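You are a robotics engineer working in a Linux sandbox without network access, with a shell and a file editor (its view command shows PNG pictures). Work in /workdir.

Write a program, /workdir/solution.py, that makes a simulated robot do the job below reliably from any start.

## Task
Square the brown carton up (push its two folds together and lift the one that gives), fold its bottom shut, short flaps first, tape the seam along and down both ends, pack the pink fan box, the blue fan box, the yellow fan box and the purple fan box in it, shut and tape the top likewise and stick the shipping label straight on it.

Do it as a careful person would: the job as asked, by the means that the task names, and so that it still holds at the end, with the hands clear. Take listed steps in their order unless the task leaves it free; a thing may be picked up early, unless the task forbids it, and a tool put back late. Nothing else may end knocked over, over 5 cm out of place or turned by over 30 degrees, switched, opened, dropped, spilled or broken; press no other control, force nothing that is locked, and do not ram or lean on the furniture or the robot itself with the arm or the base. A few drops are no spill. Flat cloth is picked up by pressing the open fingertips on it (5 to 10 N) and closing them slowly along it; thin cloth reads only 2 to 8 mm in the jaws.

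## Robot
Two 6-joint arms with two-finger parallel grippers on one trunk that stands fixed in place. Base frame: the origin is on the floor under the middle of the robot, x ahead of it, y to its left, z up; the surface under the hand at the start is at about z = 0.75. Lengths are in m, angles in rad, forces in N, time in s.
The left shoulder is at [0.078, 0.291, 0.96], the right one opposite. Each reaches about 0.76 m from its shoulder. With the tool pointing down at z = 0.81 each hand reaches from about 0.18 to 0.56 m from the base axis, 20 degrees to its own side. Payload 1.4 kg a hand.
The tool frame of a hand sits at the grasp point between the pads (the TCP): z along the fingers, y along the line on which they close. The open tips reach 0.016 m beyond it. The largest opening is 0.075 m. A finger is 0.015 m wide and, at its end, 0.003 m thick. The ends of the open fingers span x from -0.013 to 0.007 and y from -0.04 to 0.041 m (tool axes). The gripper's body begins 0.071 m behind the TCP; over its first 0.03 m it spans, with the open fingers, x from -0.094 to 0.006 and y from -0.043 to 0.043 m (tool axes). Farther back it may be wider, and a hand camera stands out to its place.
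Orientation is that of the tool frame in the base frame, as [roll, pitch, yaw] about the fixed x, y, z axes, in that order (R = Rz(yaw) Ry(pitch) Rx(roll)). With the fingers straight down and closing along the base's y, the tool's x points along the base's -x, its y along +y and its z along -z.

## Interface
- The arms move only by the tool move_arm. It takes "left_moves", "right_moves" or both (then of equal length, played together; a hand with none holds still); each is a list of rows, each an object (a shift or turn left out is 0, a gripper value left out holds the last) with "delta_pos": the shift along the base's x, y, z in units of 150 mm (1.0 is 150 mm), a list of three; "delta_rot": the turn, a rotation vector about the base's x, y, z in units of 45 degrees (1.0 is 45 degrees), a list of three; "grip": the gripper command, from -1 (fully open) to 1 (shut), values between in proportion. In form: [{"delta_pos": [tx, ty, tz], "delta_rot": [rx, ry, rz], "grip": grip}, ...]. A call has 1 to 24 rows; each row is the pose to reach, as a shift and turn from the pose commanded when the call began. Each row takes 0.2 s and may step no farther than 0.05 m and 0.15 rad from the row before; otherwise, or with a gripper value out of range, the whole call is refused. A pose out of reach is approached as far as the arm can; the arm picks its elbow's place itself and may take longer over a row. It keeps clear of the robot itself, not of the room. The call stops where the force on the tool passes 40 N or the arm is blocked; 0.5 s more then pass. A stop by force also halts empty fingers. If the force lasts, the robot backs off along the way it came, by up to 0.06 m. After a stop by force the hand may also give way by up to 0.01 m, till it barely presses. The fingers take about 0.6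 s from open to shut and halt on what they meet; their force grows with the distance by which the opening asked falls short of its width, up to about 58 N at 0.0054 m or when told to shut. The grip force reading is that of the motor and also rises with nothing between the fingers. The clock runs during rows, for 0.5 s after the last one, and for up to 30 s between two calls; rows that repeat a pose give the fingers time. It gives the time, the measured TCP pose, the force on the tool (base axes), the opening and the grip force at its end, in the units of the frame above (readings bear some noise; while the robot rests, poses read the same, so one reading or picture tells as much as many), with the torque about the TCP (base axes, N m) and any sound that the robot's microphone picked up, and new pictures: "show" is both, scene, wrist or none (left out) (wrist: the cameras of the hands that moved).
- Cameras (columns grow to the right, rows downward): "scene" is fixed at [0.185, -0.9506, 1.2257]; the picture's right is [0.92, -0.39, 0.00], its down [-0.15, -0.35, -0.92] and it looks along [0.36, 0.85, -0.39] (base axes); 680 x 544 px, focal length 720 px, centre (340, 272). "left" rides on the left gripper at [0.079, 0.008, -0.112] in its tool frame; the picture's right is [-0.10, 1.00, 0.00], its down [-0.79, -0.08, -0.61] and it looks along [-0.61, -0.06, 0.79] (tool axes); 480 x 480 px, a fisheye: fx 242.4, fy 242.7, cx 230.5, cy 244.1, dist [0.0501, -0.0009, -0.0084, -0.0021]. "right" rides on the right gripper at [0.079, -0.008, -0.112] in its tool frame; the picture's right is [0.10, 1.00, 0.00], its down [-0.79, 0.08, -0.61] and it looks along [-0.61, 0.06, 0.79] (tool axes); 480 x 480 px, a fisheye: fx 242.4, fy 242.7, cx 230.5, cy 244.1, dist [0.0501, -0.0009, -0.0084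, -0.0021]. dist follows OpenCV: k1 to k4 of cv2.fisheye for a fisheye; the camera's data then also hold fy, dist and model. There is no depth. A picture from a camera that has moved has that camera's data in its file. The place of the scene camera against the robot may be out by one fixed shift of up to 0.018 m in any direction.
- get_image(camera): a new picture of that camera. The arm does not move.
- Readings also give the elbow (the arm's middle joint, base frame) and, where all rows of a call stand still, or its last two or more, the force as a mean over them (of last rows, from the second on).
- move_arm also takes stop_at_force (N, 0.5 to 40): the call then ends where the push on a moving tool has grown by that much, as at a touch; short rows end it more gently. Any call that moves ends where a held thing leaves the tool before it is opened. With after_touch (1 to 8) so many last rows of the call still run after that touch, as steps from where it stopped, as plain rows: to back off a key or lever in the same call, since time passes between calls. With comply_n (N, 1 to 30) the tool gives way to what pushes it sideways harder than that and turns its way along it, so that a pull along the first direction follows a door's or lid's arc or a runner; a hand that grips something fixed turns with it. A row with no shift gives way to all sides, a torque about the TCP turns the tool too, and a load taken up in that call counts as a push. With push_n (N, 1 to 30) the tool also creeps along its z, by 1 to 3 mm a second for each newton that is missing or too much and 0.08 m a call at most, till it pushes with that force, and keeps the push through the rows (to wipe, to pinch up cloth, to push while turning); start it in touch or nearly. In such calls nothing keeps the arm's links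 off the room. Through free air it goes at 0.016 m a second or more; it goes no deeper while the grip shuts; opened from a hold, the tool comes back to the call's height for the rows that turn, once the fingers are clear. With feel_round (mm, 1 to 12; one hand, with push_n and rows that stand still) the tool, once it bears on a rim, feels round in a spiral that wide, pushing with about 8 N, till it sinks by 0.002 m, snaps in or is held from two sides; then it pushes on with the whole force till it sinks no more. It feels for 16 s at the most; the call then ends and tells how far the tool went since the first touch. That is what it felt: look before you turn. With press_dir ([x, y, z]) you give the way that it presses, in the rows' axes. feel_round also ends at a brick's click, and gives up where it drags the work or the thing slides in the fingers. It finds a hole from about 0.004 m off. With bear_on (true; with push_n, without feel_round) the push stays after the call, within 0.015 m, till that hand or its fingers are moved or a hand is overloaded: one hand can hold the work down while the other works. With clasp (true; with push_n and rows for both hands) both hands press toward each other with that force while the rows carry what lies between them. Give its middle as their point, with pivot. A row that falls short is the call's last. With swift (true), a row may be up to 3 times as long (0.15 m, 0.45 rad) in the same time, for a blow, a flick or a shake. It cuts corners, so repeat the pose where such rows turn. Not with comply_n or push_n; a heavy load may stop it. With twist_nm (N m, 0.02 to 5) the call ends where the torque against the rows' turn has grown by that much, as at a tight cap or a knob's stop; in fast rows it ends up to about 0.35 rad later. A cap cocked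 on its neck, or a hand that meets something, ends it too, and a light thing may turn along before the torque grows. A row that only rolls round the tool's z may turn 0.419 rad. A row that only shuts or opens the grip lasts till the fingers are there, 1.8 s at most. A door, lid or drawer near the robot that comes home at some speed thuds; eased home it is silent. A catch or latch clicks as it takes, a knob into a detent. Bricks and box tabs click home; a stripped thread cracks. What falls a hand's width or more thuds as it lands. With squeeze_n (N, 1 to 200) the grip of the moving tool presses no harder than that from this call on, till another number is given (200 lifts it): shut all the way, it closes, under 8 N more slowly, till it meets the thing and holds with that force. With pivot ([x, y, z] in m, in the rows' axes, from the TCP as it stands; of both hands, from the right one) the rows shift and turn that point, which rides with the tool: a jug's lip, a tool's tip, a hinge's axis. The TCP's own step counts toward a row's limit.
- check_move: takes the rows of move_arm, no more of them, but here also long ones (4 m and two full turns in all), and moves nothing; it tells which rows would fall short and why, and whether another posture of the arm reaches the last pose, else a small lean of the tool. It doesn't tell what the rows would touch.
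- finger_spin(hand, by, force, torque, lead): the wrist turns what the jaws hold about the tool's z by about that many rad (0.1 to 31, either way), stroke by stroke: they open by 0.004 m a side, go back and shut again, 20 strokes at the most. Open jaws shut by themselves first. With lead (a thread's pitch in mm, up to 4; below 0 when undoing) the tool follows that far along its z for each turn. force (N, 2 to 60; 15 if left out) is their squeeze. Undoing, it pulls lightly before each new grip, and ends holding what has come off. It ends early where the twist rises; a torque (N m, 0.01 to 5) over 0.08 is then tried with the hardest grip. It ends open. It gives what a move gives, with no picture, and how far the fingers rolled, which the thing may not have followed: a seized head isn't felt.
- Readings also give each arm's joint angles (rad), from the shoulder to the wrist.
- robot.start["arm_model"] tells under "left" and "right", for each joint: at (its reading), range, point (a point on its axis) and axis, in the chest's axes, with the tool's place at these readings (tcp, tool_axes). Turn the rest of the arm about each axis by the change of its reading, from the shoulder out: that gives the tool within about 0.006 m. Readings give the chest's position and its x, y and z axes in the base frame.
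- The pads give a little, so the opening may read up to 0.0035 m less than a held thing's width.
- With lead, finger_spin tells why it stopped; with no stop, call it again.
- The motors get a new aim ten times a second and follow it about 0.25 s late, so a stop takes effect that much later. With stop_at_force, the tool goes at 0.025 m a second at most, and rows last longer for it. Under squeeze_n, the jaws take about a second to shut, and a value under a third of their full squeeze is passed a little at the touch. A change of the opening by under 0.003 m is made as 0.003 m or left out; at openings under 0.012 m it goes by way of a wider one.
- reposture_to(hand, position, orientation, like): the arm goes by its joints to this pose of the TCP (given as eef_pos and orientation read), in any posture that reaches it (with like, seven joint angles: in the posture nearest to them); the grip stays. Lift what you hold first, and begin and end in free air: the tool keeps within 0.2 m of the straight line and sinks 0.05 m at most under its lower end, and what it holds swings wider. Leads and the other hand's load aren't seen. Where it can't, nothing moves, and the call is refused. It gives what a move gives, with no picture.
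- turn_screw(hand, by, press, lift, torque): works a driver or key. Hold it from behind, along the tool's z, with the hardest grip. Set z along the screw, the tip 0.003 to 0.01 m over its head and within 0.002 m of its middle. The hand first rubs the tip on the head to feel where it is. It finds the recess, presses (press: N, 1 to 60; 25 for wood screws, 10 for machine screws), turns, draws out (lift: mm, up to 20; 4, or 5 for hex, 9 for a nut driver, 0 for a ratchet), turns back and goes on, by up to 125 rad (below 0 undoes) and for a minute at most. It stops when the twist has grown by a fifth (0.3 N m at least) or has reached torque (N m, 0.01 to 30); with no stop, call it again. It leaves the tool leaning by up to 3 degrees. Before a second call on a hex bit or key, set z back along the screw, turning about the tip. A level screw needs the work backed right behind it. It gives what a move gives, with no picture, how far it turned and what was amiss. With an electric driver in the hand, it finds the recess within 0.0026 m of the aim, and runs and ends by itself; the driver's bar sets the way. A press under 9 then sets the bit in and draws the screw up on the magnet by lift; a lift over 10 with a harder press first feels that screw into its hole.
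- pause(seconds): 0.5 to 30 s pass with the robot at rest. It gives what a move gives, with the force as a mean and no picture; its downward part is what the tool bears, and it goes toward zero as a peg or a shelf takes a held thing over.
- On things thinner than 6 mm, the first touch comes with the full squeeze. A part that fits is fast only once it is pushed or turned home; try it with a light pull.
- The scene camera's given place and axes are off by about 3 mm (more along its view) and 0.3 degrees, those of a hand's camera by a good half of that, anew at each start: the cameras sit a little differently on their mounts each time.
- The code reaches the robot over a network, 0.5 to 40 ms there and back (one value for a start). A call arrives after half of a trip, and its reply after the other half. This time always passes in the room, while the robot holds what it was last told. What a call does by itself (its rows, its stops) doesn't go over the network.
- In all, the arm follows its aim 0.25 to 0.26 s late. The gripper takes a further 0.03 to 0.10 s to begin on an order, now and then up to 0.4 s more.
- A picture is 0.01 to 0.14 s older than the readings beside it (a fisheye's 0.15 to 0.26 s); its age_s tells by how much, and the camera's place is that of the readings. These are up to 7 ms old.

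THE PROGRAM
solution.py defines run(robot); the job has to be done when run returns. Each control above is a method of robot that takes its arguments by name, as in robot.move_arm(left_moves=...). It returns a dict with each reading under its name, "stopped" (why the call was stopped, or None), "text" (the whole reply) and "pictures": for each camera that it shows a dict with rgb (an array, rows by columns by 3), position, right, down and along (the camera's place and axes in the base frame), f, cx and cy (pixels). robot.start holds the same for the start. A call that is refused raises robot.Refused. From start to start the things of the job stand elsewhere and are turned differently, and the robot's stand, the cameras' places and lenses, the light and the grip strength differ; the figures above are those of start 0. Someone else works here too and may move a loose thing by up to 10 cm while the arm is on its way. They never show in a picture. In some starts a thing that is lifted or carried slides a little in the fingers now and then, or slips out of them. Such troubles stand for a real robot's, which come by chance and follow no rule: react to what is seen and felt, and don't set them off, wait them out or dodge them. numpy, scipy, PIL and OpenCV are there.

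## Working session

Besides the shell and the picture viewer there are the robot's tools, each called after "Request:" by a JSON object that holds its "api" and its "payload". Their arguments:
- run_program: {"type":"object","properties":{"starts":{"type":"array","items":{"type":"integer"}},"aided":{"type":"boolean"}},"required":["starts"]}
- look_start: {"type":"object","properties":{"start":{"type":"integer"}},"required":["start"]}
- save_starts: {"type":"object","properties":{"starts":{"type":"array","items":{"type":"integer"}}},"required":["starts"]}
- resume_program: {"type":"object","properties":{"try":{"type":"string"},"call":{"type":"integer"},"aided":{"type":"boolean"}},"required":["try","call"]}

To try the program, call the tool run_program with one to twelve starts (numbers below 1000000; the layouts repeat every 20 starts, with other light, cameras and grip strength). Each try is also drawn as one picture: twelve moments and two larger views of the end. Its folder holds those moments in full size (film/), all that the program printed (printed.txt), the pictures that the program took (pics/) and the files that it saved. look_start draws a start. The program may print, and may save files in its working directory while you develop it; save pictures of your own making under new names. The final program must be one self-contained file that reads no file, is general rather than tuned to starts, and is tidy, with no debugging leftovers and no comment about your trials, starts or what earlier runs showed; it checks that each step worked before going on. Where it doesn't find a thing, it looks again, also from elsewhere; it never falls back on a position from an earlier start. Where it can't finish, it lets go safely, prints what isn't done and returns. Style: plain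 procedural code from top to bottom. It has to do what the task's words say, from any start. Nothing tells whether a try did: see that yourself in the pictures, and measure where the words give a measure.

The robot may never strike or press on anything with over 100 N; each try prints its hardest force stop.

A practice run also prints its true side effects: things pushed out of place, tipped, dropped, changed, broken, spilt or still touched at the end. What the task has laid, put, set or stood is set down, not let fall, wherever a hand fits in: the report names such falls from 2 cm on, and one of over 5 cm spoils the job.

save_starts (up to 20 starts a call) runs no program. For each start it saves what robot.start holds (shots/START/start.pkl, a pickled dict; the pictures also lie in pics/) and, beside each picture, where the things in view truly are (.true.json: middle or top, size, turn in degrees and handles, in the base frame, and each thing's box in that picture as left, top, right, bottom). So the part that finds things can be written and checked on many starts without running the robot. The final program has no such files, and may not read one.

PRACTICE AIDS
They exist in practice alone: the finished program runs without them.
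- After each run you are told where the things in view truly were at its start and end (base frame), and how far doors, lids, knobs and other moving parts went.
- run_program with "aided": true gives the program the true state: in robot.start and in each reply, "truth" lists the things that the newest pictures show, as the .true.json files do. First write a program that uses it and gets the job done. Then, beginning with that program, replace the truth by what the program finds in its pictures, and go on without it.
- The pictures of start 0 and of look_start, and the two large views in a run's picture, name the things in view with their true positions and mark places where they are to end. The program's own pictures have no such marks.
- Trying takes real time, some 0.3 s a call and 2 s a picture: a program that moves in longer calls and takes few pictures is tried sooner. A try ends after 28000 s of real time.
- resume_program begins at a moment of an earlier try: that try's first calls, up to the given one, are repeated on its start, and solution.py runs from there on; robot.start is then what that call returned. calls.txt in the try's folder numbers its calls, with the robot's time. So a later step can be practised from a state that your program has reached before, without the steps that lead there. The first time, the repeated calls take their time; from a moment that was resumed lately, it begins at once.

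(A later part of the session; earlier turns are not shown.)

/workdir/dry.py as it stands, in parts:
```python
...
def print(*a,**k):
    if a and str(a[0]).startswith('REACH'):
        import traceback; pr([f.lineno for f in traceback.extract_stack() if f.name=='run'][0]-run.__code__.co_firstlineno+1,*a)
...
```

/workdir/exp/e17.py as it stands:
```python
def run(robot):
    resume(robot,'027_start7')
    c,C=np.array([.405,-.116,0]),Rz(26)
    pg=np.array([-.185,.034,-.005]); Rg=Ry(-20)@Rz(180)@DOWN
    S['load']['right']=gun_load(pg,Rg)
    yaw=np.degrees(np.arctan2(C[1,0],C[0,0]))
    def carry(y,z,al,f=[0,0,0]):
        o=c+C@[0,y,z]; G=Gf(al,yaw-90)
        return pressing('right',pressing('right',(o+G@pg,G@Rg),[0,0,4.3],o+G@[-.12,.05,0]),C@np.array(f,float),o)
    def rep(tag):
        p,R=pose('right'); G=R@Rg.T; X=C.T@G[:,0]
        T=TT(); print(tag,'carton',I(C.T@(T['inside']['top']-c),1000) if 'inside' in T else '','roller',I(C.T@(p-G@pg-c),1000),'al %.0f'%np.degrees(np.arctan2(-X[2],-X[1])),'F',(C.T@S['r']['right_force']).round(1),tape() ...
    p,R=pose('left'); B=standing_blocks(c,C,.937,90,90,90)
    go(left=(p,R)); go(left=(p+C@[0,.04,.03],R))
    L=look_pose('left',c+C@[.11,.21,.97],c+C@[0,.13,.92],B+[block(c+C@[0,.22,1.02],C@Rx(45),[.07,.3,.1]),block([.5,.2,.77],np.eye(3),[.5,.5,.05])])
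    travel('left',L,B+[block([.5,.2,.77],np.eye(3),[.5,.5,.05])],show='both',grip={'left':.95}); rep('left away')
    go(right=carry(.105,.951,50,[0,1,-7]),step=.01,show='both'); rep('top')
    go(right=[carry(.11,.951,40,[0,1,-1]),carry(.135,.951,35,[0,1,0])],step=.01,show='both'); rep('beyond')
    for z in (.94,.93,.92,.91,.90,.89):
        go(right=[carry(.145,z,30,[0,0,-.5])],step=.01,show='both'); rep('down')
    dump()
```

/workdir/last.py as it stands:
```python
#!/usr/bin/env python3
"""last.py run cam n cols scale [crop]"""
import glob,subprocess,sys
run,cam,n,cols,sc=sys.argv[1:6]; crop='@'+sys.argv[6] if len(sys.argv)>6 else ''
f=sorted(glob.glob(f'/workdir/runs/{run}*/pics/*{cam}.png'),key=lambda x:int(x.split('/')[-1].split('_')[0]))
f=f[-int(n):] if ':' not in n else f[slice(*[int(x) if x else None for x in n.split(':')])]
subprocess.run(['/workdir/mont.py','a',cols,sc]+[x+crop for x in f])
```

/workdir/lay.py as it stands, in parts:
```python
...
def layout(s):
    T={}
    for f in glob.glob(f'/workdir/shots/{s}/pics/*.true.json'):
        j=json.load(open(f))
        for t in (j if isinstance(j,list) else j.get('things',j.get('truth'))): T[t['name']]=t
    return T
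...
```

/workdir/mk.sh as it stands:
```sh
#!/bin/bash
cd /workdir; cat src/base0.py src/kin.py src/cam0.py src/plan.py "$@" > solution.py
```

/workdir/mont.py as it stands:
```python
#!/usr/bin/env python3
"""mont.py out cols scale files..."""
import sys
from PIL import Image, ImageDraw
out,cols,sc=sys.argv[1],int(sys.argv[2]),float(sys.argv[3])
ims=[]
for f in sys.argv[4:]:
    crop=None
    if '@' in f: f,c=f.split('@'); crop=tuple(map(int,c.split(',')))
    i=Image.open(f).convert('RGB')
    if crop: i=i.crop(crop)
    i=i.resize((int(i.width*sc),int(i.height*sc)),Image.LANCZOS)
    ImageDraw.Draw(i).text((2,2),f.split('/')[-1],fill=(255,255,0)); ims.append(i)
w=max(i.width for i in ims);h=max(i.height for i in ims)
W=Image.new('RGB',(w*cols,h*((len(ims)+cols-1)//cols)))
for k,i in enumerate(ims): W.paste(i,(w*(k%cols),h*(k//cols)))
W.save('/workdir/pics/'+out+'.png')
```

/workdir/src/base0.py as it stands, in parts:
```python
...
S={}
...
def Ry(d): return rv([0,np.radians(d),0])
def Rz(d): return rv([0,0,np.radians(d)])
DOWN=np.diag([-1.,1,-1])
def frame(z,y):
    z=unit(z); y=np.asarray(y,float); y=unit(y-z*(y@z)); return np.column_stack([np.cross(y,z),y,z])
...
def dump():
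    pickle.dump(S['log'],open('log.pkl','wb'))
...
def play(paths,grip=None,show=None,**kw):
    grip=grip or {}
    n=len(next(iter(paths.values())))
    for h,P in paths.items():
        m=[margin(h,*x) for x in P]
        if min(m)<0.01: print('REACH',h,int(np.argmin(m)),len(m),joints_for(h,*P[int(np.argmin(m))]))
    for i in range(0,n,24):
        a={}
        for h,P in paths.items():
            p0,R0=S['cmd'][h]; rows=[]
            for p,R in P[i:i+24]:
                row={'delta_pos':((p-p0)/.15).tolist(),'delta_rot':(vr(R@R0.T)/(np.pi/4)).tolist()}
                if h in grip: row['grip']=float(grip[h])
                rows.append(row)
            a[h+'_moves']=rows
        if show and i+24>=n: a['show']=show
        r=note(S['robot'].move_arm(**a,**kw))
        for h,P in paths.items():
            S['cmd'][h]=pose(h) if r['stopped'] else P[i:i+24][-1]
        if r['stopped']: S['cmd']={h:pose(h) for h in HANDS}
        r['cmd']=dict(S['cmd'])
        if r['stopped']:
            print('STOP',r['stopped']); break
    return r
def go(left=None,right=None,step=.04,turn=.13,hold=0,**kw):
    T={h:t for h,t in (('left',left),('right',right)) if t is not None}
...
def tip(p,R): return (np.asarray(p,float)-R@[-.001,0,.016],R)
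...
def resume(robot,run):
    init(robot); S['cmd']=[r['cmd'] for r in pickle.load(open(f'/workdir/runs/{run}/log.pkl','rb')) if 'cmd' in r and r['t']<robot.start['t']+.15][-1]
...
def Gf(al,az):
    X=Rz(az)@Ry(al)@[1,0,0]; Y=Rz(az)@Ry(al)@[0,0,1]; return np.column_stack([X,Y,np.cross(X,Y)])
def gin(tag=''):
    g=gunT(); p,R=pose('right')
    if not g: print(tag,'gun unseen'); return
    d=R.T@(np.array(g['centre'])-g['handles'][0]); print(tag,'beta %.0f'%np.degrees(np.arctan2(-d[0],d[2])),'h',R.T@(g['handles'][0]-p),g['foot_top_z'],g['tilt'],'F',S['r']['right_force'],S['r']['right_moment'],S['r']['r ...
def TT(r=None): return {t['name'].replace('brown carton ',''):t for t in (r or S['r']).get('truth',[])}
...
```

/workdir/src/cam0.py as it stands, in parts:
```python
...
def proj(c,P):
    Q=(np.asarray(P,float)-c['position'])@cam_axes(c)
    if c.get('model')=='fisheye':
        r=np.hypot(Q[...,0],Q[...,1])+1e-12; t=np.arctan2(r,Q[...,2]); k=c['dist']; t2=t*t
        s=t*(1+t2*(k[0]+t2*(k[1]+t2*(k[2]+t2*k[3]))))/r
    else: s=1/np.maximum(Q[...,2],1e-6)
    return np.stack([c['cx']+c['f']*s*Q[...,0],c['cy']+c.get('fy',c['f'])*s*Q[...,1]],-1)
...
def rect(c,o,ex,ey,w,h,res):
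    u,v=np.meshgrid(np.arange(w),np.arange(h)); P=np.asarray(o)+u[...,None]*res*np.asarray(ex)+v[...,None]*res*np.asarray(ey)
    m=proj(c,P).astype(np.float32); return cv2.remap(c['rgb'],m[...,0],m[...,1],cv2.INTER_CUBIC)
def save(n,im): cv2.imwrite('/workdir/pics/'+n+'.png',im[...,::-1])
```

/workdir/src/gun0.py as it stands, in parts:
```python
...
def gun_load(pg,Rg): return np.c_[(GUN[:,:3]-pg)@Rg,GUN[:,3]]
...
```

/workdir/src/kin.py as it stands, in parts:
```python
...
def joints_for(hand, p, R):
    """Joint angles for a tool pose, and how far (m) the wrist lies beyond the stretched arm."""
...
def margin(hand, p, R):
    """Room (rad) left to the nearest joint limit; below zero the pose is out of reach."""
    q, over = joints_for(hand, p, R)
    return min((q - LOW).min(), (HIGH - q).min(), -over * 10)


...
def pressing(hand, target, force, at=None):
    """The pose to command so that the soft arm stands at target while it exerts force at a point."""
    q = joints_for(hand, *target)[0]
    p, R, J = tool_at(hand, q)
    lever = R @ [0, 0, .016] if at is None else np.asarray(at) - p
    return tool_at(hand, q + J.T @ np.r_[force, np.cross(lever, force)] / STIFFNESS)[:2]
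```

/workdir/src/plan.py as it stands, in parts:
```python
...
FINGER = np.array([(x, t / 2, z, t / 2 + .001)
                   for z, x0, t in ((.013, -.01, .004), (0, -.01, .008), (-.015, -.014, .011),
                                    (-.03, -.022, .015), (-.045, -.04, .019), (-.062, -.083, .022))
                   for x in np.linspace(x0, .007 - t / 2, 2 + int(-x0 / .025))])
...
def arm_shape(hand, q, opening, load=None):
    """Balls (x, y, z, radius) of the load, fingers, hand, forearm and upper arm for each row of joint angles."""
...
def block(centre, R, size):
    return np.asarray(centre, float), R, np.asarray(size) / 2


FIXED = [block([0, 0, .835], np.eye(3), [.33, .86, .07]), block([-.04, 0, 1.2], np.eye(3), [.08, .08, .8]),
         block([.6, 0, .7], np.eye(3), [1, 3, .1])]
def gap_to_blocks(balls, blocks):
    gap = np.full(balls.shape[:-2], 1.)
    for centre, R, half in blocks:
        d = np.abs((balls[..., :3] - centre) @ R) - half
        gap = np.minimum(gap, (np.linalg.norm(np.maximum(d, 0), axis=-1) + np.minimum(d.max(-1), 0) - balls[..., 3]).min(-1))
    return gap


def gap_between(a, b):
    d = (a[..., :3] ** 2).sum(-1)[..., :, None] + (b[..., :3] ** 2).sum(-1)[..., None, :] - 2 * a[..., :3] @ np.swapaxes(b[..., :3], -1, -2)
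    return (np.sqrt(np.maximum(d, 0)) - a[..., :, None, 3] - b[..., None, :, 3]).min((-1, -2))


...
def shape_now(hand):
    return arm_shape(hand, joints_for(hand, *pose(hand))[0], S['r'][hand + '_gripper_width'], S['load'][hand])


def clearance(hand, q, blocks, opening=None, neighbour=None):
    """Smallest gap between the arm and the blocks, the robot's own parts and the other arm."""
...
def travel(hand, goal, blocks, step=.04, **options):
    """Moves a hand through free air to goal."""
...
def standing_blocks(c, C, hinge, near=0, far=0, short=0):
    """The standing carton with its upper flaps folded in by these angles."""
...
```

View /workdir/pics/a.png

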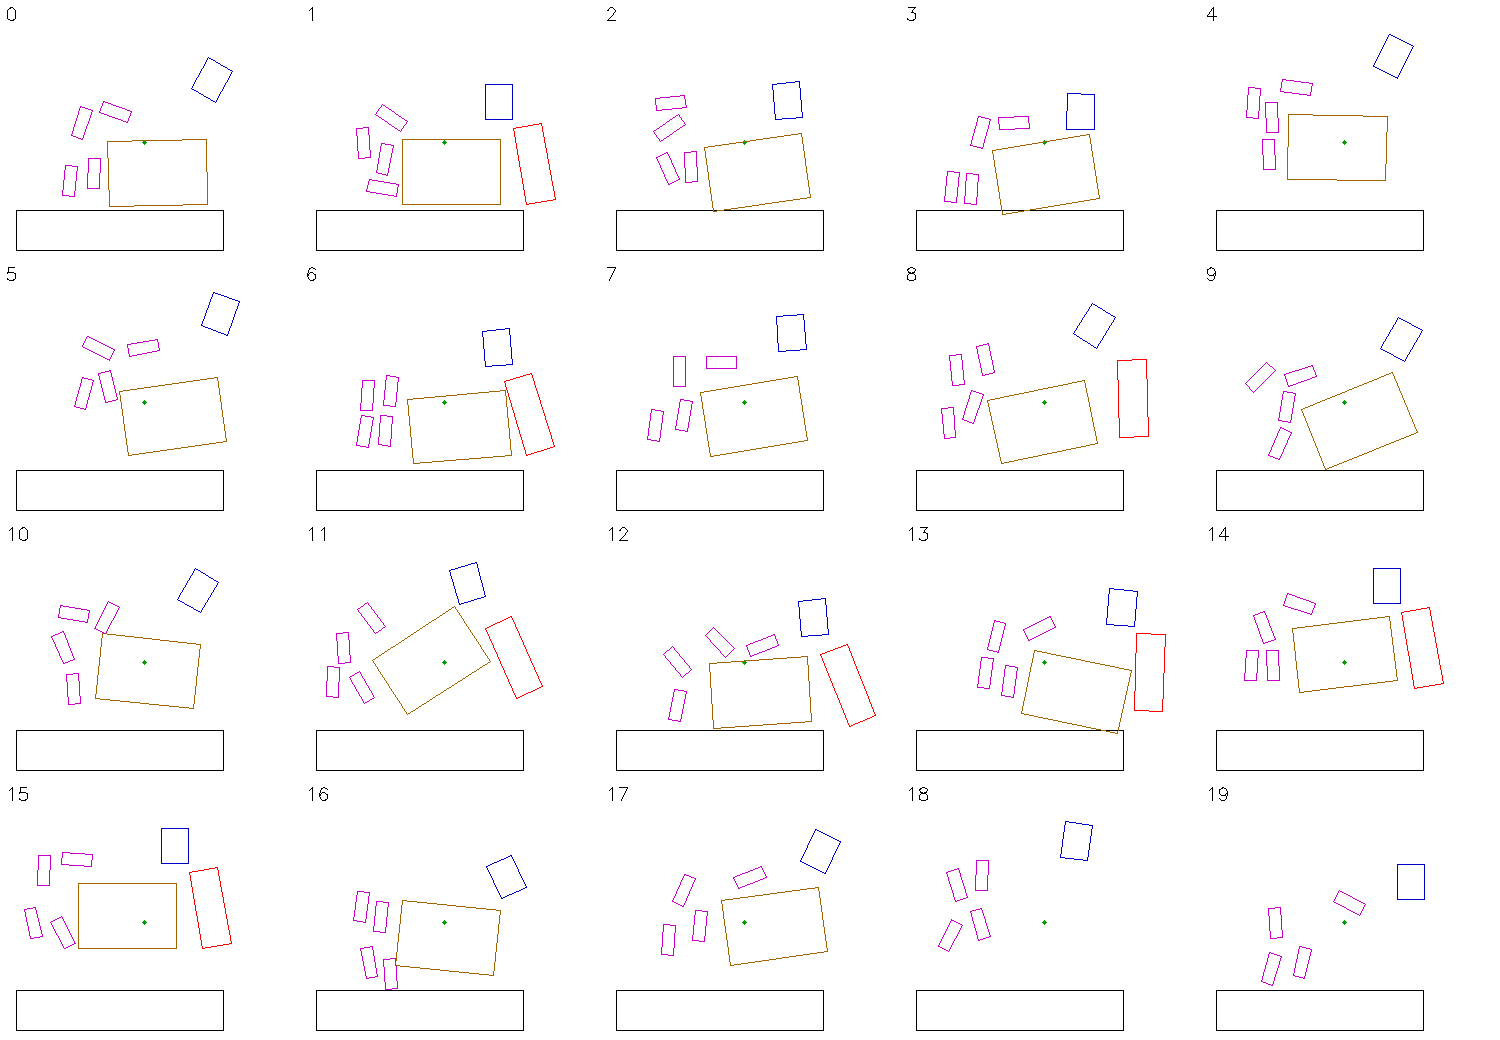

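```bash
cd /workdir && cat > t6.py <<'EOF'
for f in ('base0','kin','cam0','plan','gun0'): exec(open(f'/workdir/src/{f}.py').read())
import sys
pg=np.array([-.185,.034,-.005])
for beta in (70,90,105):
  Rg=Ry(beta-90)@Rz(180)@DOWN
  S['load']={'left':None,'right':gun_load(pg,Rg)}
  print('beta',beta,' (margin*100/own mm/hold gap mm) for yaw 30 45 60 75')
  for cx,cy in [(.35,0),(.35,-.1),(.35,-.2),(.41,0),(.41,-.1),(.41,-.2),(.48,0),(.48,-.1),(.48,-.2)]:
    out=[]
    for yaw in (30,45,60,75):
      c=np.array([cx,cy,0]); C=Rz(yaw); res=[]
      for top in (.939,.857):
        B=standing_blocks(c,C,top-.002,90,90,90)+[block([.5,.4,.77],np.eye(3),[.6,.7,.04])]
        P=[(c+C@[0,y,top+z]+Gf(al,yaw-90)@pg,Gf(al,yaw-90)@Rg) for y,z,al in ((.11,.012,45),(.145,.005,38),(.137,-.045,38),(.14,-.045,58),(-.15,-.045,85),(-.137,.04,80),(0,.012,60))]
        m=min(margin('right',*x) for x in P)
        Q=np.array([joints_for('right',*x)[0] for x in P])
        own=clearance('right',Q,[],.02,np.array([[[9,9,9,.01]]])).min()
        nb=arm_shape('right',Q[:4],.02,S['load']['right']).reshape(1,-1,4)
        cand=[(x,y,az,le,ro) for x in (.06,) for y in (-.05,0,.06) for az in range(-180,-90,20) for le in (20,40,55) for ro in (-45,0,45)]
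        T=[tip(c+C@[x,y,top],C@Rz(az)@Ry(-le)@Rz(ro)@DOWN) for x,y,az,le,ro in cand]
        ok=[i for i,t in enumerate(T) if margin('left',*t)>.15]
        if ok:
            q=np.array([joints_for('left',*T[i])[0] for i in ok]); balls=arm_shape('left',q,.002)
            g=np.minimum(gap_between(balls,nb),gap_to_blocks(balls[:,len(FINGER)*2:-2],FIXED+B)+.04).max()
        else: g=-.099
        res.append((m*100,own*1000,g*1000))
      out.append('%4.0f/%3.0f/%3.0f'%tuple(np.min(res,0)))
    print(' %.2f %5.2f'%(cx,cy),' | '.join(out))
EOF
time python3 t6.py
```

```text
beta 70  (margin*100/own mm/hold gap mm) for yaw 30 45 60 75
 0.35  0.00    2/ 23/-26 |   41/-13/ -3 |   55/-43/ 71 |   43/-46/114
 0.35 -0.10   28/ 26/ 10 |   38/-20/ 56 |   41/-49/114 |   12/-17/114
 0.35 -0.20   28/ 21/ 33 |   33/-31/ 94 |   17/  5/104 |   -6/-23/111
 0.41  0.00   11/ 36/-34 |   53/ 32/ 10 |   54/  8/ 54 |   12/  5/114
 0.41 -0.10   40/ 36/  3 |   53/ 29/ 42 |   38/  7/104 |    5/ 31/114
 0.41 -0.20   43/ 36/ 28 |   36/ 35/ 59 |    6/ 35/ 94 |  -17/ -4/109
 0.48  0.00    7/ 49/-42 |   44/ 49/  6 |    5/ 49/ 45 |  -41/ 49/109
 0.48 -0.10   53/ 49/-19 |   51/ 49/ 33 |    9/ 49/ 89 |  -40/ 49/104
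 0.48 -0.20   61/ 49/-14 |   39/ 49/ 37 |   -8/ 49/ 57 |  -65/ 11/ 94
beta 90  (margin*100/own mm/hold gap mm) for yaw 30 45 60 75
 0.35  0.00   35/  7/ -8 |   39/ -9/ -3 |   21/-28/ 71 |    5/-15/114
 0.35 -0.10   31/  7/ 10 |   18/-13/ 56 |    3/ -2/114 |  -19/ -5/114
 0.35 -0.20   14/  7/ 33 |    0/  7/ 94 |  -21/  5/104 |  -91/-61/111
 0.41  0.00   51/ 33/ -4 |   39/ 17/ 10 |   20/ 13/ 54 |    4/ 19/114
 0.41 -0.10   35/ 33/  3 |   18/ 17/ 42 |    3/ 13/104 |  -20/ 19/114
 0.41 -0.20   15/ 33/ 28 |    1/ 17/ 59 |  -24/ 13/ 94 | -100/-60/109
 0.48  0.00   58/ 49/ -4 |   41/ 49/  9 |   22/ 49/ 45 |    7/ 49/109
 0.48 -0.10   39/ 49/-16 |   20/ 49/ 33 |    5/ 50/ 89 |   -9/ 49/104
 0.48 -0.20   19/ 49/-14 |    4/ 50/ 37 |  -15/ 49/ 57 |  -27/  8/ 94
beta 105  (margin*100/own mm/hold gap mm) for yaw 30 45 60 75
 0.35  0.00  -20/  3/ -4 |  -15/-11/ -3 |  -22/-11/ 71 |  -48/-11/114
 0.35 -0.10  -30/  3/ 10 |  -31/-11/ 56 |  -60/-11/114 | -188/-57/114
 0.35 -0.20  -47/  3/ 33 |  -76/-11/ 94 | -277/-71/104 | -333/-66/111
 0.41  0.00  -10/ 31/ -4 |   -3/ 32/ 10 |  -20/ 32/ 54 |  -46/ 31/114
 0.41 -0.10  -18/ 31/  3 |  -27/ 33/ 42 |  -56/ 32/104 | -141/-18/114
 0.41 -0.20  -34/ 32/ 28 |  -67/ 33/ 59 | -253/-60/ 94 | -432/-69/109
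 0.48  0.00    4/ 34/ -4 |    5/ 33/  9 |  -15/ 34/ 45 |  -38/ 32/109
 0.48 -0.10   -2/ 33/-13 |  -19/ 34/ 33 |  -45/ 33/ 89 |  -84/ 29/104
 0.48 -0.20  -23/ 33/-14 |  -49/ 34/ 37 | -103/ 24/ 57 | -204/-17/ 94
real	0m8.307s
user	0m7.573s
sys	0m0.845s
```

```bash
cd /workdir
python3 - <<'EOF'
s=open('/workdir/exp/e17.py').read()
a=s.index("    L=look_pose")
s=s[:a]+'''    L=tip(c+C@[.065,.09,.96],C@Rz(-120)@Ry(-58)@Rz(45)@DOWN)
    travel('left',L,B+[block([.5,.2,.77],np.eye(3),[.5,.5,.05])],show='both',grip={'left':.95})
    go(left=pressing('left',(L[0]-[0,0,.021],L[1]),[0,0,-9]),step=.015); rep('held')
    go(right=carry(.10,.951,50,[0,1,-7]),step=.01,show='both'); rep('top')
    go(right=[carry(.105,.951,45,[0,1,-1]),carry(.145,.951,38,[0,1,0])],step=.01,show='both'); rep('beyond')
    go(right=[carry(.145,.895,35,[0,0,-.5])],step=.01,show='both'); rep('down')
    go(right=[carry(.137,.895,35,[0,-4,0])],step=.01,show='both'); rep('in')
    go(right=[carry(.16,.895,35,[0,0,0])],step=.01,show='both'); rep('out')
    go(right=[carry(.137,.895,35,[0,-4,0]),carry(.137,.89,50,[0,-4,0]),carry(.143,.89,68,[0,-4,0])],step=.01,show='both'); rep('tilt')
    go(right=[carry(.17,.89,60,[0,0,0])],step=.01,show='both'); rep('out')
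    go(right=[carry(.17,.95,60,[0,0,0])],step=.01,show='both'); rep('up')
    go(right=[carry(.17,1.02,60,[0,0,0])],step=.01,show='both'); rep('up')
    dump()
'''
open('/workdir/exp/e20.py','w').write(s)
EOF
./mk.sh src/gun0.py exp/e20.py; python3 dry.py 027_start7 174
```

```text
dry ok
```

Request:
{"api": "resume_program", "payload": {"try": "027_start7", "call": 174, "aided": true}}

```text
start 7: the program ran to its end; ended at 380 s after 23 calls; force stops 0; side effects: ec carton back bottom is still touched; ec gun is still touched; picture: runs/033_start7/film.png
truly, at the start (base frame, m): brown carton middle [0.376, -0.057, 0.752], turned -81.0 degrees; pink fan box middle [0.393, 0.149, 0.77], turned 171.0 degrees; brown carton inside top [0.332, -0.064, 0.838], turned -81.0 degrees; blue fan box middle [0.352, 0.269, 0.77], turned 172.0 degrees; yellow fan box middle [0.578, 0.168, 0.77], turned -1.0 degrees; purple fan box middle [0.614, -0.007, 0.77], turned -91.0 degrees; shipping label middle [0.702, -0.299, 0.825], turned -86.0 degrees; brown carton front bottom flap middle [0.283, -0.071, 0.752], turned to 0.0 degrees (shut 90.0, open 0.0); brown carton left bottom flap middle [0.281, -0.036, 0.759], turned to 0.0 degrees (shut 90.0, open 0.0); brown carton left wall middle [0.37, -0.022, 0.759], turned to 2.0 degrees (shut 90.0, open 0.0); brown carton back bottom flap middle [0.309, -0.239, 0.762], turned to 0.0 degrees (shut 90.0, open 0.0); brown carton back wall middle [0.402, -0.225, 0.762], turned to 178.0 degrees (shut 90.0, open 0.0); brown carton left top flap middle [0.459, -0.009, 0.759], turned to 0.0 degrees (shut 90.0, open 0.0); brown carton front top flap middle [0.468, -0.043, 0.752], turned to 0.0 degrees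 (shut 90.0, open 0.0); brown carton right bottom flap middle [0.318, -0.273, 0.755], turned to -0.0 degrees (shut 90.0, open 0.0); brown carton right wall middle [0.407, -0.26, 0.755], turned to 2.0 degrees (shut 90.0, open 0.0)
truly, at the end (base frame, m): brown carton middle [0.325, -0.152, 0.886], turned -64.0 degrees; pink fan box middle [0.393, 0.15, 0.77], turned 172.0 degrees; brown carton inside top [0.403, -0.114, 0.931], turned -64.0 degrees; blue fan box middle [0.352, 0.269, 0.77], turned 172.0 degrees; yellow fan box middle [0.578, 0.168, 0.77], turned -1.0 degrees; purple fan box middle [0.614, -0.007, 0.77], turned -91.0 degrees; shipping label middle [0.702, -0.299, 0.825], turned -86.0 degrees; red tape gun middle [0.347, 0.001, 1.147], turned -60.0 degrees; brown carton left bottom flap middle [0.368, -0.046, 0.933], turned to 90.0 degrees (shut 90.0, open 0.0); brown carton left wall middle [0.35, -0.007, 0.886], turned to 88.3 degrees (shut 90.0, open 0.0); brown carton back bottom flap middle [0.444, -0.099, 0.937], turned to 90.3 degrees (shut 90.0, open 0.0); brown carton back wall middle [0.483, -0.08, 0.886], turned to 91.7 degrees (shut 90.0, open 0.0); brown carton front bottom flap middle [0.364, -0.133, 0.937], turned to 90.3 degrees (shut 90.0, open 0.0); brown carton left top flap middle [0.351, -0.007, 0.796], turned to 0.2 degrees (shut 90.0, open 0.0); brown carton back top flap middle [0.484, -0.08, 0.793], turned to -0.9 degrees (shut 90.0, open 0.0); brown carton right bottom flap middle [0.439, -0.186, 0.933], turned to 90.0 degrees (shut 90.0, open 0.0)
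truly, parts that move: brown carton front bottom flap turns from 90 (shut) to 0 (open) degrees: 0 at the start, 0 to 90.3 on the way, 90.3 at the end; brown carton left bottom flap turns from 90 (shut) to 0 (open) degrees: 0 at the start, 0 to 90 on the way, 90 at the end; brown carton left wall turns from 90 (shut) to 0 (open) degrees: 2 at the start, 2 to 88.3 on the way, 88.3 at the end; brown carton back bottom flap turns from 90 (shut) to 0 (open) degrees: 0 at the start, 0 to 90.3 on the way, 90.3 at the end; brown carton back wall turns from 90 (shut) to 0 (open) degrees: 178 at the start, 91.7 to 178 on the way, 91.7 at the end; brown carton left top flap turns from 90 (shut) to 0 (open) degrees: 0 at the start, 0 to 0.2 on the way, 0.2 at the end; brown carton front top flap turns from 90 (shut) to 0 (open) degrees: 0 at the start, 0 to 3.9 on the way, 3.2 at the end; brown carton right bottom flap turns from 90 (shut) to 0 (open) degrees: -0 at the start, -0 to 90 on the way, 90 at the end
held carton 0,3,931 roller 0,-27,950 al 67 F [-0.1 -1.2  3.2] [] None
top carton 0,3,931 roller -0,96,951 al 51 F [ 0.7 -0.7  3.3] [] None
beyond carton 0,3,931 roller 0,96,951 al 51 F [-0.3 -1.2  2.1] [] None
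down carton 0,3,931 roller 15,88,947 al 47 F [-1.   1.2 15.4] [] None
in carton 0,3,931 roller -27,15,946 al 32 F [0.7 1.5 9.8] [] None
out carton 0,3,931 roller -26,43,942 al 34 F [-1.5 -1.5  9.8] [] None
tilt carton 0,3,931 roller 30,44,950 al 73 F [-0.9  0.3  8.5] [] None
out carton 0,3,931 roller 40,98,951 al 73 F [-0.5 -5.   7.9] [] None
up carton -1,3,931 roller -10,135,931 al 74 F [-1.5 -1.  -6.4] [] None
up carton -1,3,931 roller -11,138,1000 al 74 F [-1.1 -1.  -5.7] [] None
```

```bash
cd /workdir && ./last.py 033 left 8 4 0.7
```

```text
(no output)
```

View /workdir/pics/a.png

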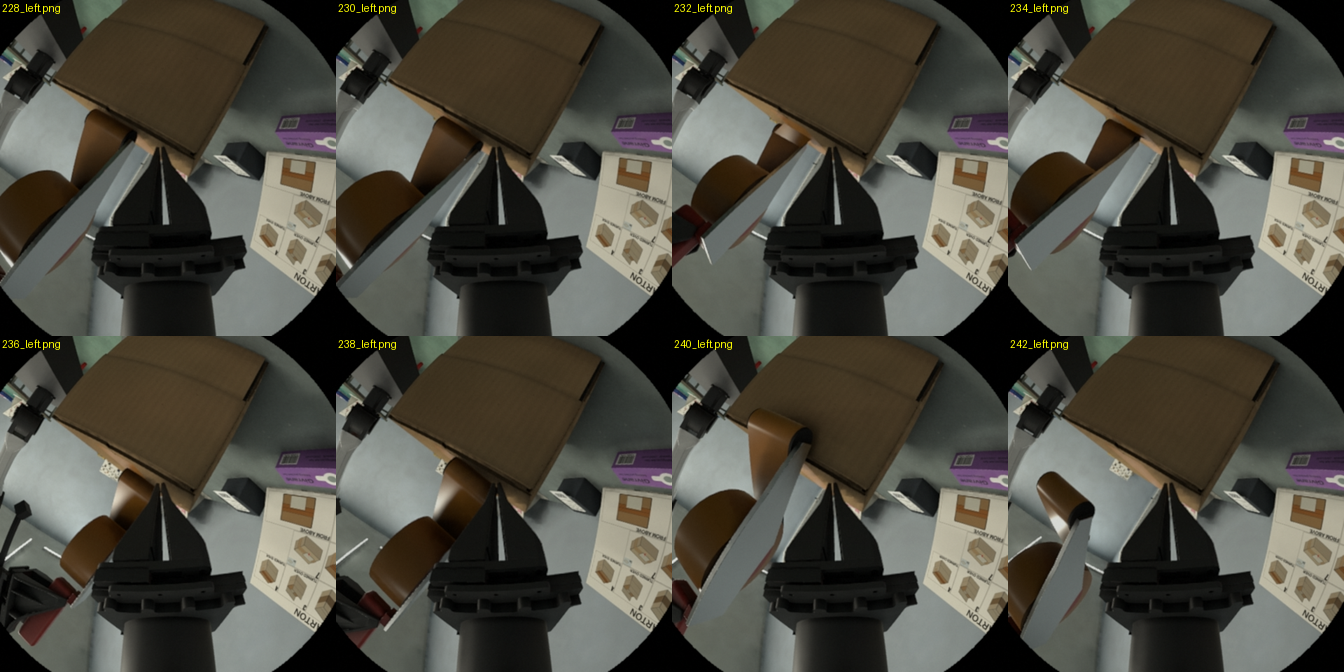

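```bash
cd /workdir && python3 - <<'EOF'
import pickle
L=pickle.load(open('/workdir/runs/033_start7/log.pkl','rb'))
for i,r in enumerate(L):
    if 'cmd' in r:
        x=[l for l in r['text'].split('\n') if not l.startswith(('left','right','chest'))]
        print(i+1,x,[k for k in r if not k.startswith(('left','right','chest'))] if i==8 else '')
print(L[8]['text'])
for f in ('base0','kin','cam0','plan','gun0'): exec(open(f'/workdir/src/{f}.py').read())
S['load']={'left':None,'right':None}
for i in (6,8,10,12,14):
    r=L[i]; S['r']=r
    a=shape_now('left'); b=arm_shape('right',joints_for('right',*r['cmd']['right'])[0],.02)
    print(i+1,gap_between(a,shape_now('right')),gap_between(a,b),r['left_joint angles'],r['right_joint angles'])
EOF
```

```text
1 ['t: 355.1'] 
2 ['t: 356.1'] 
3 ['t: 358.1'] 
4 ['t: 359.6'] 
6 ['t: 364.0', 'heard: rip, rip, rip'] 
8 ['t: 364.8'] 
10 ['t: 366.8'] 
12 ['t: 368.1', 'heard: rip'] 
14 ['t: 369.7'] 
16 ['t: 373.4', 'heard: rip'] 
18 ['t: 375.8'] 
20 ['t: 377.6', 'heard: snap'] 
22 ['t: 379.6'] 
takenTraceback (most recent call last):
  File "<stdin>", line 12, in <module>
  File "<string>", line 63, in shape_now
  File "<string>", line 18, in pose
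KeyError: 'left_eef_pos'
```

```bash
cd /workdir && python3 - <<'EOF'
import pickle,glob
for run in sorted(glob.glob('runs/0*')):
    try: L=pickle.load(open(run+'/log.pkl','rb'))
    except Exception: continue
    o=[]
    for i,r in enumerate(L):
        x=[l for l in r['text'].split('\n') if not l.startswith(('left_','right_','chest','t:','taken','left joints','right joints'))]
        if x: o.append((i+1,[y[:150] for y in x]))
    if o and run>='runs/022': print(run,o)
L=pickle.load(open('/workdir/runs/033_start7/log.pkl','rb'))
print(L[7]['text']); print([k for k in L[5] if not k.startswith(('left','right','chest'))],L[5].get('heard'))
for f in ('base0','kin','cam0','plan','gun0'): exec(open(f'/workdir/src/{f}.py').read())
S['load']={'left':None,'right':None}
for i in (5,7,9,11):
    r=L[i]; S['r']=r
    a=shape_now('left'); b=arm_shape('right',joints_for('right',*r['cmd']['right'])[0],.02)
    print(i+1,gap_between(a,shape_now('right')),gap_between(a,b))
EOF
```

```text
runs/023_start7 [(17, ['stops so far: 1', 'stopped in row 5 (left hand): the arm was blocked (hand on something outside); the commanded pose is now the measured one']), (18, ['stops so far: 1']), (20, ['stops so far: 1'])]
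runs/026_start7 [(7, ['heard: rip']), (8, ['heard: rip'])]
runs/027_start7 [(3, ['heard: rip']), (4, ['heard: rip']), (5, ['heard: rip, rip'])]
runs/028_start7 [(1, ['left hand out of reach, approached as far as the arm can: row 3 (row 3: the arm would meet the other arm; short by 0.017 m and 0.052 rad)']), (5, ['heard: rip, rip, rip']), (7, ['heard: rip']), (21, ['heard: snap'])]
runs/029_start7 [(1, ['left hand out of reach, approached as far as the arm can: row 3 (row 3: the arm would meet the other arm; short by 0.017 m and 0.052 rad)']), (6, ['heard: rip, rip, rip']), (20, ['heard: snap'])]
runs/030_start7 [(1, ['left hand out of reach, approached as far as the arm can: row 3 (row 3: the arm would meet the other arm; short by 0.017 m and 0.052 rad)']), (6, ['heard: rip, rip, rip, rip']), (8, ['the left forearm leant on something, up to 10 N']), (10, ['right hand out of reach, approached as far as the arm can: row 3 (row 3: the arm would meet the other arm; short by 0.004 m and 0.017 rad)', 'the left forearm leant on something, up to 13 N']), (12, ['the left forearm leant on something, up to 14 N']), (14, ['the left forearm leant on something, up to 12 N']), (16, ['the left forearm leant on something, up to 11 N']), (18, ['the left forearm leant on something, up to 11 N'])]
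runs/031_start7 [(1, ['left hand out of reach, approached as far as the arm can: row 3 (row 3: the arm would meet the other arm; short by 0.017 m and 0.052 rad)']), (11, ['heard: snap'])]
runs/032_start7 [(1, ['left hand out of reach, approached as far as the arm can: row 3 (row 3: the arm would meet the other arm; short by 0.017 m and 0.052 rad)']), (6, ['heard: snap']), (9, ['heard: rip']), (16, ['heard: snap'])]
runs/033_start7 [(1, ['left hand out of reach, approached as far as the arm can: row 3 (row 3: the arm would meet the other arm; short by 0.017 m and 0.052 rad)']), (6, ['right hand out of reach, approached as far as the arm can: row 19 (row 19: the arm would meet the other arm; short by 0.008 m and 0.017 rad)', 'heard: rip, rip, rip']), (8, ['right hand out of reach, approached as far as the arm can: row 1 (row 1: the arm would meet the other arm; short by 0.01 m and 0.07 rad)']), (12, ['heard: rip']), (16, ['heard: rip']), (20, ['heard: snap'])]
t: 364.8
left_eef_pos: [0.4181, 0.0135, 0.9502]
left_orientation: [-2.267, 0.613, 2.568]
left_force: [-0.9, 1.9, 14.4]
left_moment: [-0.08, 0.08, 0.04]
left_gripper_width: 0.0016
left_gripper_force: 0.1
left_joint angles: [0.387, 0.571, 0.0, 1.443, 0.73, 0.606, -0.269]
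left_elbow: [0.2109, 0.2389, 1.1819]
right_eef_pos: [0.3276, 0.0525, 1.1168]
right_orientation: [-1.97, 0.825, -1.637]
right_force: [0.3, -1.2, 2.1]
right_moment: [-0.47, -0.15, 0.04]
right_gripper_width: 0.0218
right_gripper_force: 52.2
right_joint angles: [1.253, 0.098, 0.0, 1.695, 0.26, 2.534, -0.3]
right_elbow: [0.0741, -0.257, 1.223]
right hand out of reach, approached as far as the arm can: row 1 (row 1: the arm would meet the other arm; short by 0.01 m and 0.07 rad)
right joints allow a turn about the tool's z of: [2.269, -1.745]
chest position: [-0.0, 0.0002, 0.96]
chest axes: [[1.0, 0.0, 0.0002], [0.0, 1.0, -0.0001], [-0.0002, 0.0001, 1.0]]
['stopped', 'text', 't', 'heard', 'truth', 'pictures', 'cmd'] rip, rip, rip
6 [0.0555] [0.047]
8 [0.0555] [0.0012]
10 [0.0561] [0.0266]
12 [0.0705] [0.0288]
```

```bash
cd /workdir
python3 - <<'EOF'
import pickle,glob
for f in ('base0','kin','cam0','plan','gun0'): exec(open(f'/workdir/src/{f}.py').read())
pg=np.array([-.185,.034,-.005]); Rg=Ry(-20)@Rz(180)@DOWN
def near(a,b):
    a=a[0];b=b[0]; d=np.linalg.norm(a[:,None,:3]-b[None,:,:3],axis=2)-a[:,None,3]-b[None,:,3]; i,j=np.unravel_index(d.argmin(),d.shape); return round(d.min(),3),i-len(a),j-len(b)
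for run,ii in (('033',(3,5,7,9,11,13,15,17,19)),('030',(0,5,7,9,11,13,15,17,19))):
    L=pickle.load(open(glob.glob(f'runs/{run}*')[0]+'/log.pkl','rb'))
    for i in ii:
        r=L[i]
        a=arm_shape('left',joints_for('left',*r['cmd']['left'])[0],r['left_gripper_width']); q=joints_for('right',*r['cmd']['right'])[0]
        print(run,i+1,'meet' in r['text'],near(a,arm_shape('right',q,.02)),near(a,arm_shape('right',q,.02,gun_load(pg,Rg))))
EOF
```

```text
033 4 False (np.float64(0.149), np.int64(-30), np.int64(-45)) (np.float64(0.124), np.int64(-62), np.int64(-77))
033 6 True (np.float64(0.042), np.int64(-11), np.int64(-35)) (np.float64(0.025), np.int64(-11), np.int64(-68))
033 8 True (np.float64(-0.006), np.int64(-8), np.int64(-35)) (np.float64(-0.007), np.int64(-10), np.int64(-68))
033 10 False (np.float64(0.024), np.int64(-6), np.int64(-29)) (np.float64(0.023), np.int64(-7), np.int64(-68))
033 12 False (np.float64(0.027), np.int64(-7), np.int64(-17)) (np.float64(0.027), np.int64(-7), np.int64(-17))
033 14 False (np.float64(0.011), np.int64(-6), np.int64(-29)) (np.float64(0.011), np.int64(-6), np.int64(-29))
033 16 False (np.float64(0.077), np.int64(-12), np.int64(-35)) (np.float64(0.05), np.int64(-62), np.int64(-77))
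033 18 False (np.float64(0.037), np.int64(-11), np.int64(-35)) (np.float64(0.017), np.int64(-11), np.int64(-68))
033 20 False (np.float64(0.032), np.int64(-10), np.int64(-35)) (np.float64(0.032), np.int64(-11), np.int64(-67))
030 1 True (np.float64(0.019), np.int64(-17), np.int64(-38)) (np.float64(0.019), np.int64(-17), np.int64(-38))
030 6 False (np.float64(0.084), np.int64(-8), np.int64(-35)) (np.float64(0.076), np.int64(-9), np.int64(-68))
030 8 False (np.float64(0.024), np.int64(-8), np.int64(-35)) (np.float64(0.012), np.int64(-8), np.int64(-68))
030 10 True (np.float64(0.006), np.int64(-7), np.int64(-35)) (np.float64(-0.001), np.int64(-8), np.int64(-68))
030 12 False (np.float64(0.009), np.int64(-7), np.int64(-35)) (np.float64(-0.001), np.int64(-7), np.int64(-68))
030 14 False (np.float64(0.012), np.int64(-6), np.int64(-35)) (np.float64(0.0), np.int64(-7), np.int64(-68))
030 16 False (np.float64(0.013), np.int64(-6), np.int64(-35)) (np.float64(0.004), np.int64(-7), np.int64(-68))
030 18 False (np.float64(0.015), np.int64(-6), np.int64(-35)) (np.float64(0.008), np.int64(-7), np.int64(-68))
030 20 False (np.float64(0.019), np.int64(-6), np.int64(-35)) (np.float64(0.014), np.int64(-7), np.int64(-68))
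```

```bash
cd /workdir && python3 - <<'EOF'
import pickle,glob
for f in ('base0','kin','cam0','plan','gun0'): exec(open(f'/workdir/src/{f}.py').read())
from lay import layout
ims=[]
for s in (0,1,7,12):
    t=layout(s)['shipping label']; print({k:v for k,v in t.items() if k!='box'})
    r=pickle.load(open(f'shots/{s}/start.pkl','rb'))
    c=r['pictures']['scene']; print(c['position'])
    o=np.array(t['centre']); a=rect(c,o+[.15,.15,0],[0,-1,0],[-1,0,0],300,300,.001)
    u,v=proj(c,o).astype(int); b=cv2.resize(cv2.getRectSubPix(c['rgb'],(150,150),(int(u),int(v)+15)),(300,300),interpolation=cv2.INTER_CUBIC)
    ims.append(np.vstack([a,b]))
save('a',np.hstack(ims))
EOF
```

```text
{'name': 'shipping label', 'centre': [0.677, -0.366, 0.825], 'size': [0.076, 0.114, 0.0], 'yaw': -119.0, 'tilt': 0, 'foot_top_z': [0.824, 0.826]}
[ 0.185  -0.9506  1.2257]
{'name': 'shipping label', 'centre': [0.58, -0.33, 0.825], 'size': [0.076, 0.114, 0.0], 'yaw': -90.0, 'tilt': 0, 'foot_top_z': [0.824, 0.826]}
[0.1337 0.7793 1.1811]
{'name': 'shipping label', 'centre': [0.702, -0.299, 0.825], 'size': [0.076, 0.114, 0.0], 'yaw': -86.0, 'tilt': 0, 'foot_top_z': [0.824, 0.826]}
[-0.0032 -1.1522  1.253 ]
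{'name': 'shipping label', 'centre': [0.598, -0.394, 0.825], 'size': [0.076, 0.114, 0.0], 'yaw': -85.0, 'tilt': 0, 'foot_top_z': [0.824, 0.826]}
[0.1458 0.7301 1.0684]
```

View /workdir/pics/a.png

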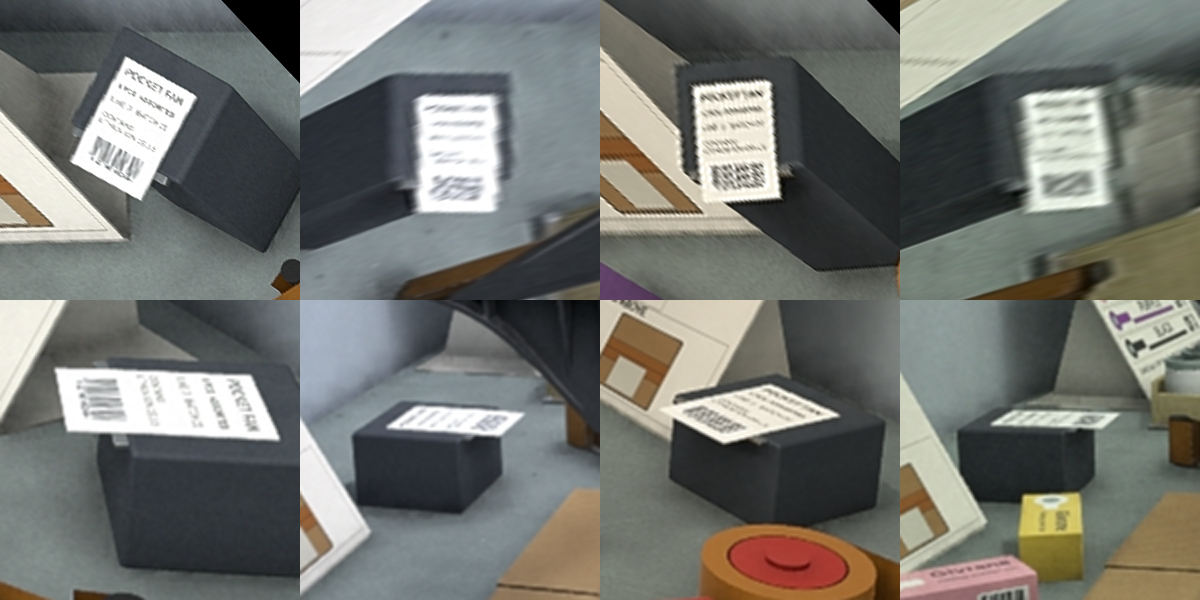

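```bash
cd /workdir && sed -i "s/S\['r'\].get('sound','')/S['r'].get('heard','')/g" src/base0.py && python3 - <<'EOF'
s=open('/workdir/src/base0.py').read()
s=s.replace("        r['cmd']=dict(S['cmd'])\n","        r['cmd']=dict(S['cmd'])\n        for l in r.get('text','').split('\\n'):\n            if 'out of reach' in l or 'leant' in l: print('!!',len(S['log']),l[:12],l[-70:])\n")
open('/workdir/src/base0.py','w').write(s)
EOF
tail -2 runs/028_start7/calls.txt; cat > exp/e21.py <<'EOF'
def run(robot):
    resume(robot,'028_start7')
    c,C=np.array([.413,-.126,0]),Rz(26)
    pg=np.array([-.185,.034,-.005]); Rg=Ry(-20)@Rz(180)@DOWN
    S['load']['right']=gun_load(pg,Rg)
    l=np.array([.702,-.299,.825]); L=Rz(4)
    B=standing_blocks(c,C,.937,90,90,90)+[block(l+L@[.027,0,-.038],L,[.118,.12,.075]),block([.5,.15,.77],np.eye(3),[.4,.45,.04])]
    travel('left',(np.array([.4,.3,1.05]),DOWN),B,grip={'left':.95})
    G=Rz(35); o=np.array([.38,-.56,.779])-G@[-.19,.034,0]
    def carry(o,G,f=[0,0,0]): return pressing('right',pressing('right',(o+G@pg,G@Rg),[0,0,4.3],o+G@[-.12,.05,0]),f,o)
    travel('right',carry(o+[0,0,.03],G),B,step=.025)
    go(right=(o+G@pg,G@Rg),step=.01); go(right=(None,None),grip={'right':-1}); S['load']['right']=None
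    go(right=(o+G@pg+[0,0,.08],None),show='both')
    def lab(tag):
        t=TT().get('shipping label'); print(tag,t and {k:v for k,v in t.items() if k not in('name','box','size')},'F',S['r']['right_force'],S['r']['right_gripper_width'],S['r'].get('heard'))
    Rl=frame(Rz(45)@Ry(15)@[1,0,0],[0,0,1]); pl=np.array([-.042,-.015,0])
    T=tip(l+L@pl,L@Rl)
    travel('right',(T[0]-L@[.04,.01,0],T[1]),B,grip={'right':.3},show='both')
    go(right=T,step=.01,show='both'); lab('in')
    go(right=(None,None),grip={'right':1},show='both'); lab('shut')
    go(right=(T[0]+L@[-.03,0,.005],None),step=.01,show='both'); lab('pull')
    go(right=(T[0]+L@[-.09,0,.04],None),step=.01,show='both'); lab('pull')
    l=c+C@[-.025,-.06,.965]; L=C
    T=tip(l+L@pl,L@Rl)
    S['load']['right']=np.array([np.r_[Rl.T@(np.array([x,y,0])-pl),.015] for x in (0,.05) for y in (-.03,.03)])
    travel('right',T,B,show='both'); lab('over')
    go(right=(T[0]-[0,0,.02],None),step=.005,show='both'); lab('down')
    P=tip(l+L@[.02,.01,0],C@Rz(-70)@Ry(-35)@DOWN)
    travel('left',P,B,show='both')
    go(left=pressing('left',(P[0]-[0,0,.026],P[1]),[0,0,-6]),step=.01,show='both'); lab('pressed')
    go(right=(None,None),grip={'right':.7},show='both'); lab('open')
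    go(right=(T[0]-[0,0,.02]-C@[.05,.02,0],None),step=.005,show='both'); lab('out')
    go(left=P,show='both'); lab('up')
    dump()
EOF
./mk.sh src/gun0.py exp/e21.py; python3 dry.py 028_start7 195
```

```text
195 377.3 s move_arm
196 377.4 s get_imageTraceback (most recent call last):
  File "/workdir/dry.py", line 26, in <module>
    run(M()); pr('dry ok')
    ~~~^^^^^
  File "<string>", line 368, in run
  File "<string>", line 327, in travel
RuntimeError: no way for the left hand (array([0.    , 0.5315, 0.8598, 1.7503, 0.    , 0.    ]), np.float64(-0.024562468383793112)) [0.0394]
```

```bash
cd /workdir && sed -i 's/(np.array(\[.4,.3,1.05\]),DOWN)/(np.array([.33,.36,1.0]),Ry(-15)@DOWN)/' exp/e21.py && ./mk.sh src/gun0.py exp/e21.py; python3 dry.py 028_start7 195
```

```text
Traceback (most recent call last):
  File "/workdir/dry.py", line 26, in <module>
    run(M()); pr('dry ok')
    ~~~^^^^^
  File "<string>", line 389, in run
  File "<string>", line 327, in travel
RuntimeError: no way for the left hand (array([-0.9245,  1.0989,  0.2402,  1.1974,  0.0896, -0.1286]), np.float64(0.01173320471805167)) [-0.0029]
```

```bash
cd /workdir && sed -i 's/C@\[-.025,-.06,.965\]/C@[-.025,0,.965]/; s/C@Rz(-70)@Ry(-35)/C@Rz(-90)@Ry(-45)/' exp/e21.py && ./mk.sh src/gun0.py exp/e21.py; python3 dry.py 028_start7 195
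```

```text
dry ok
```

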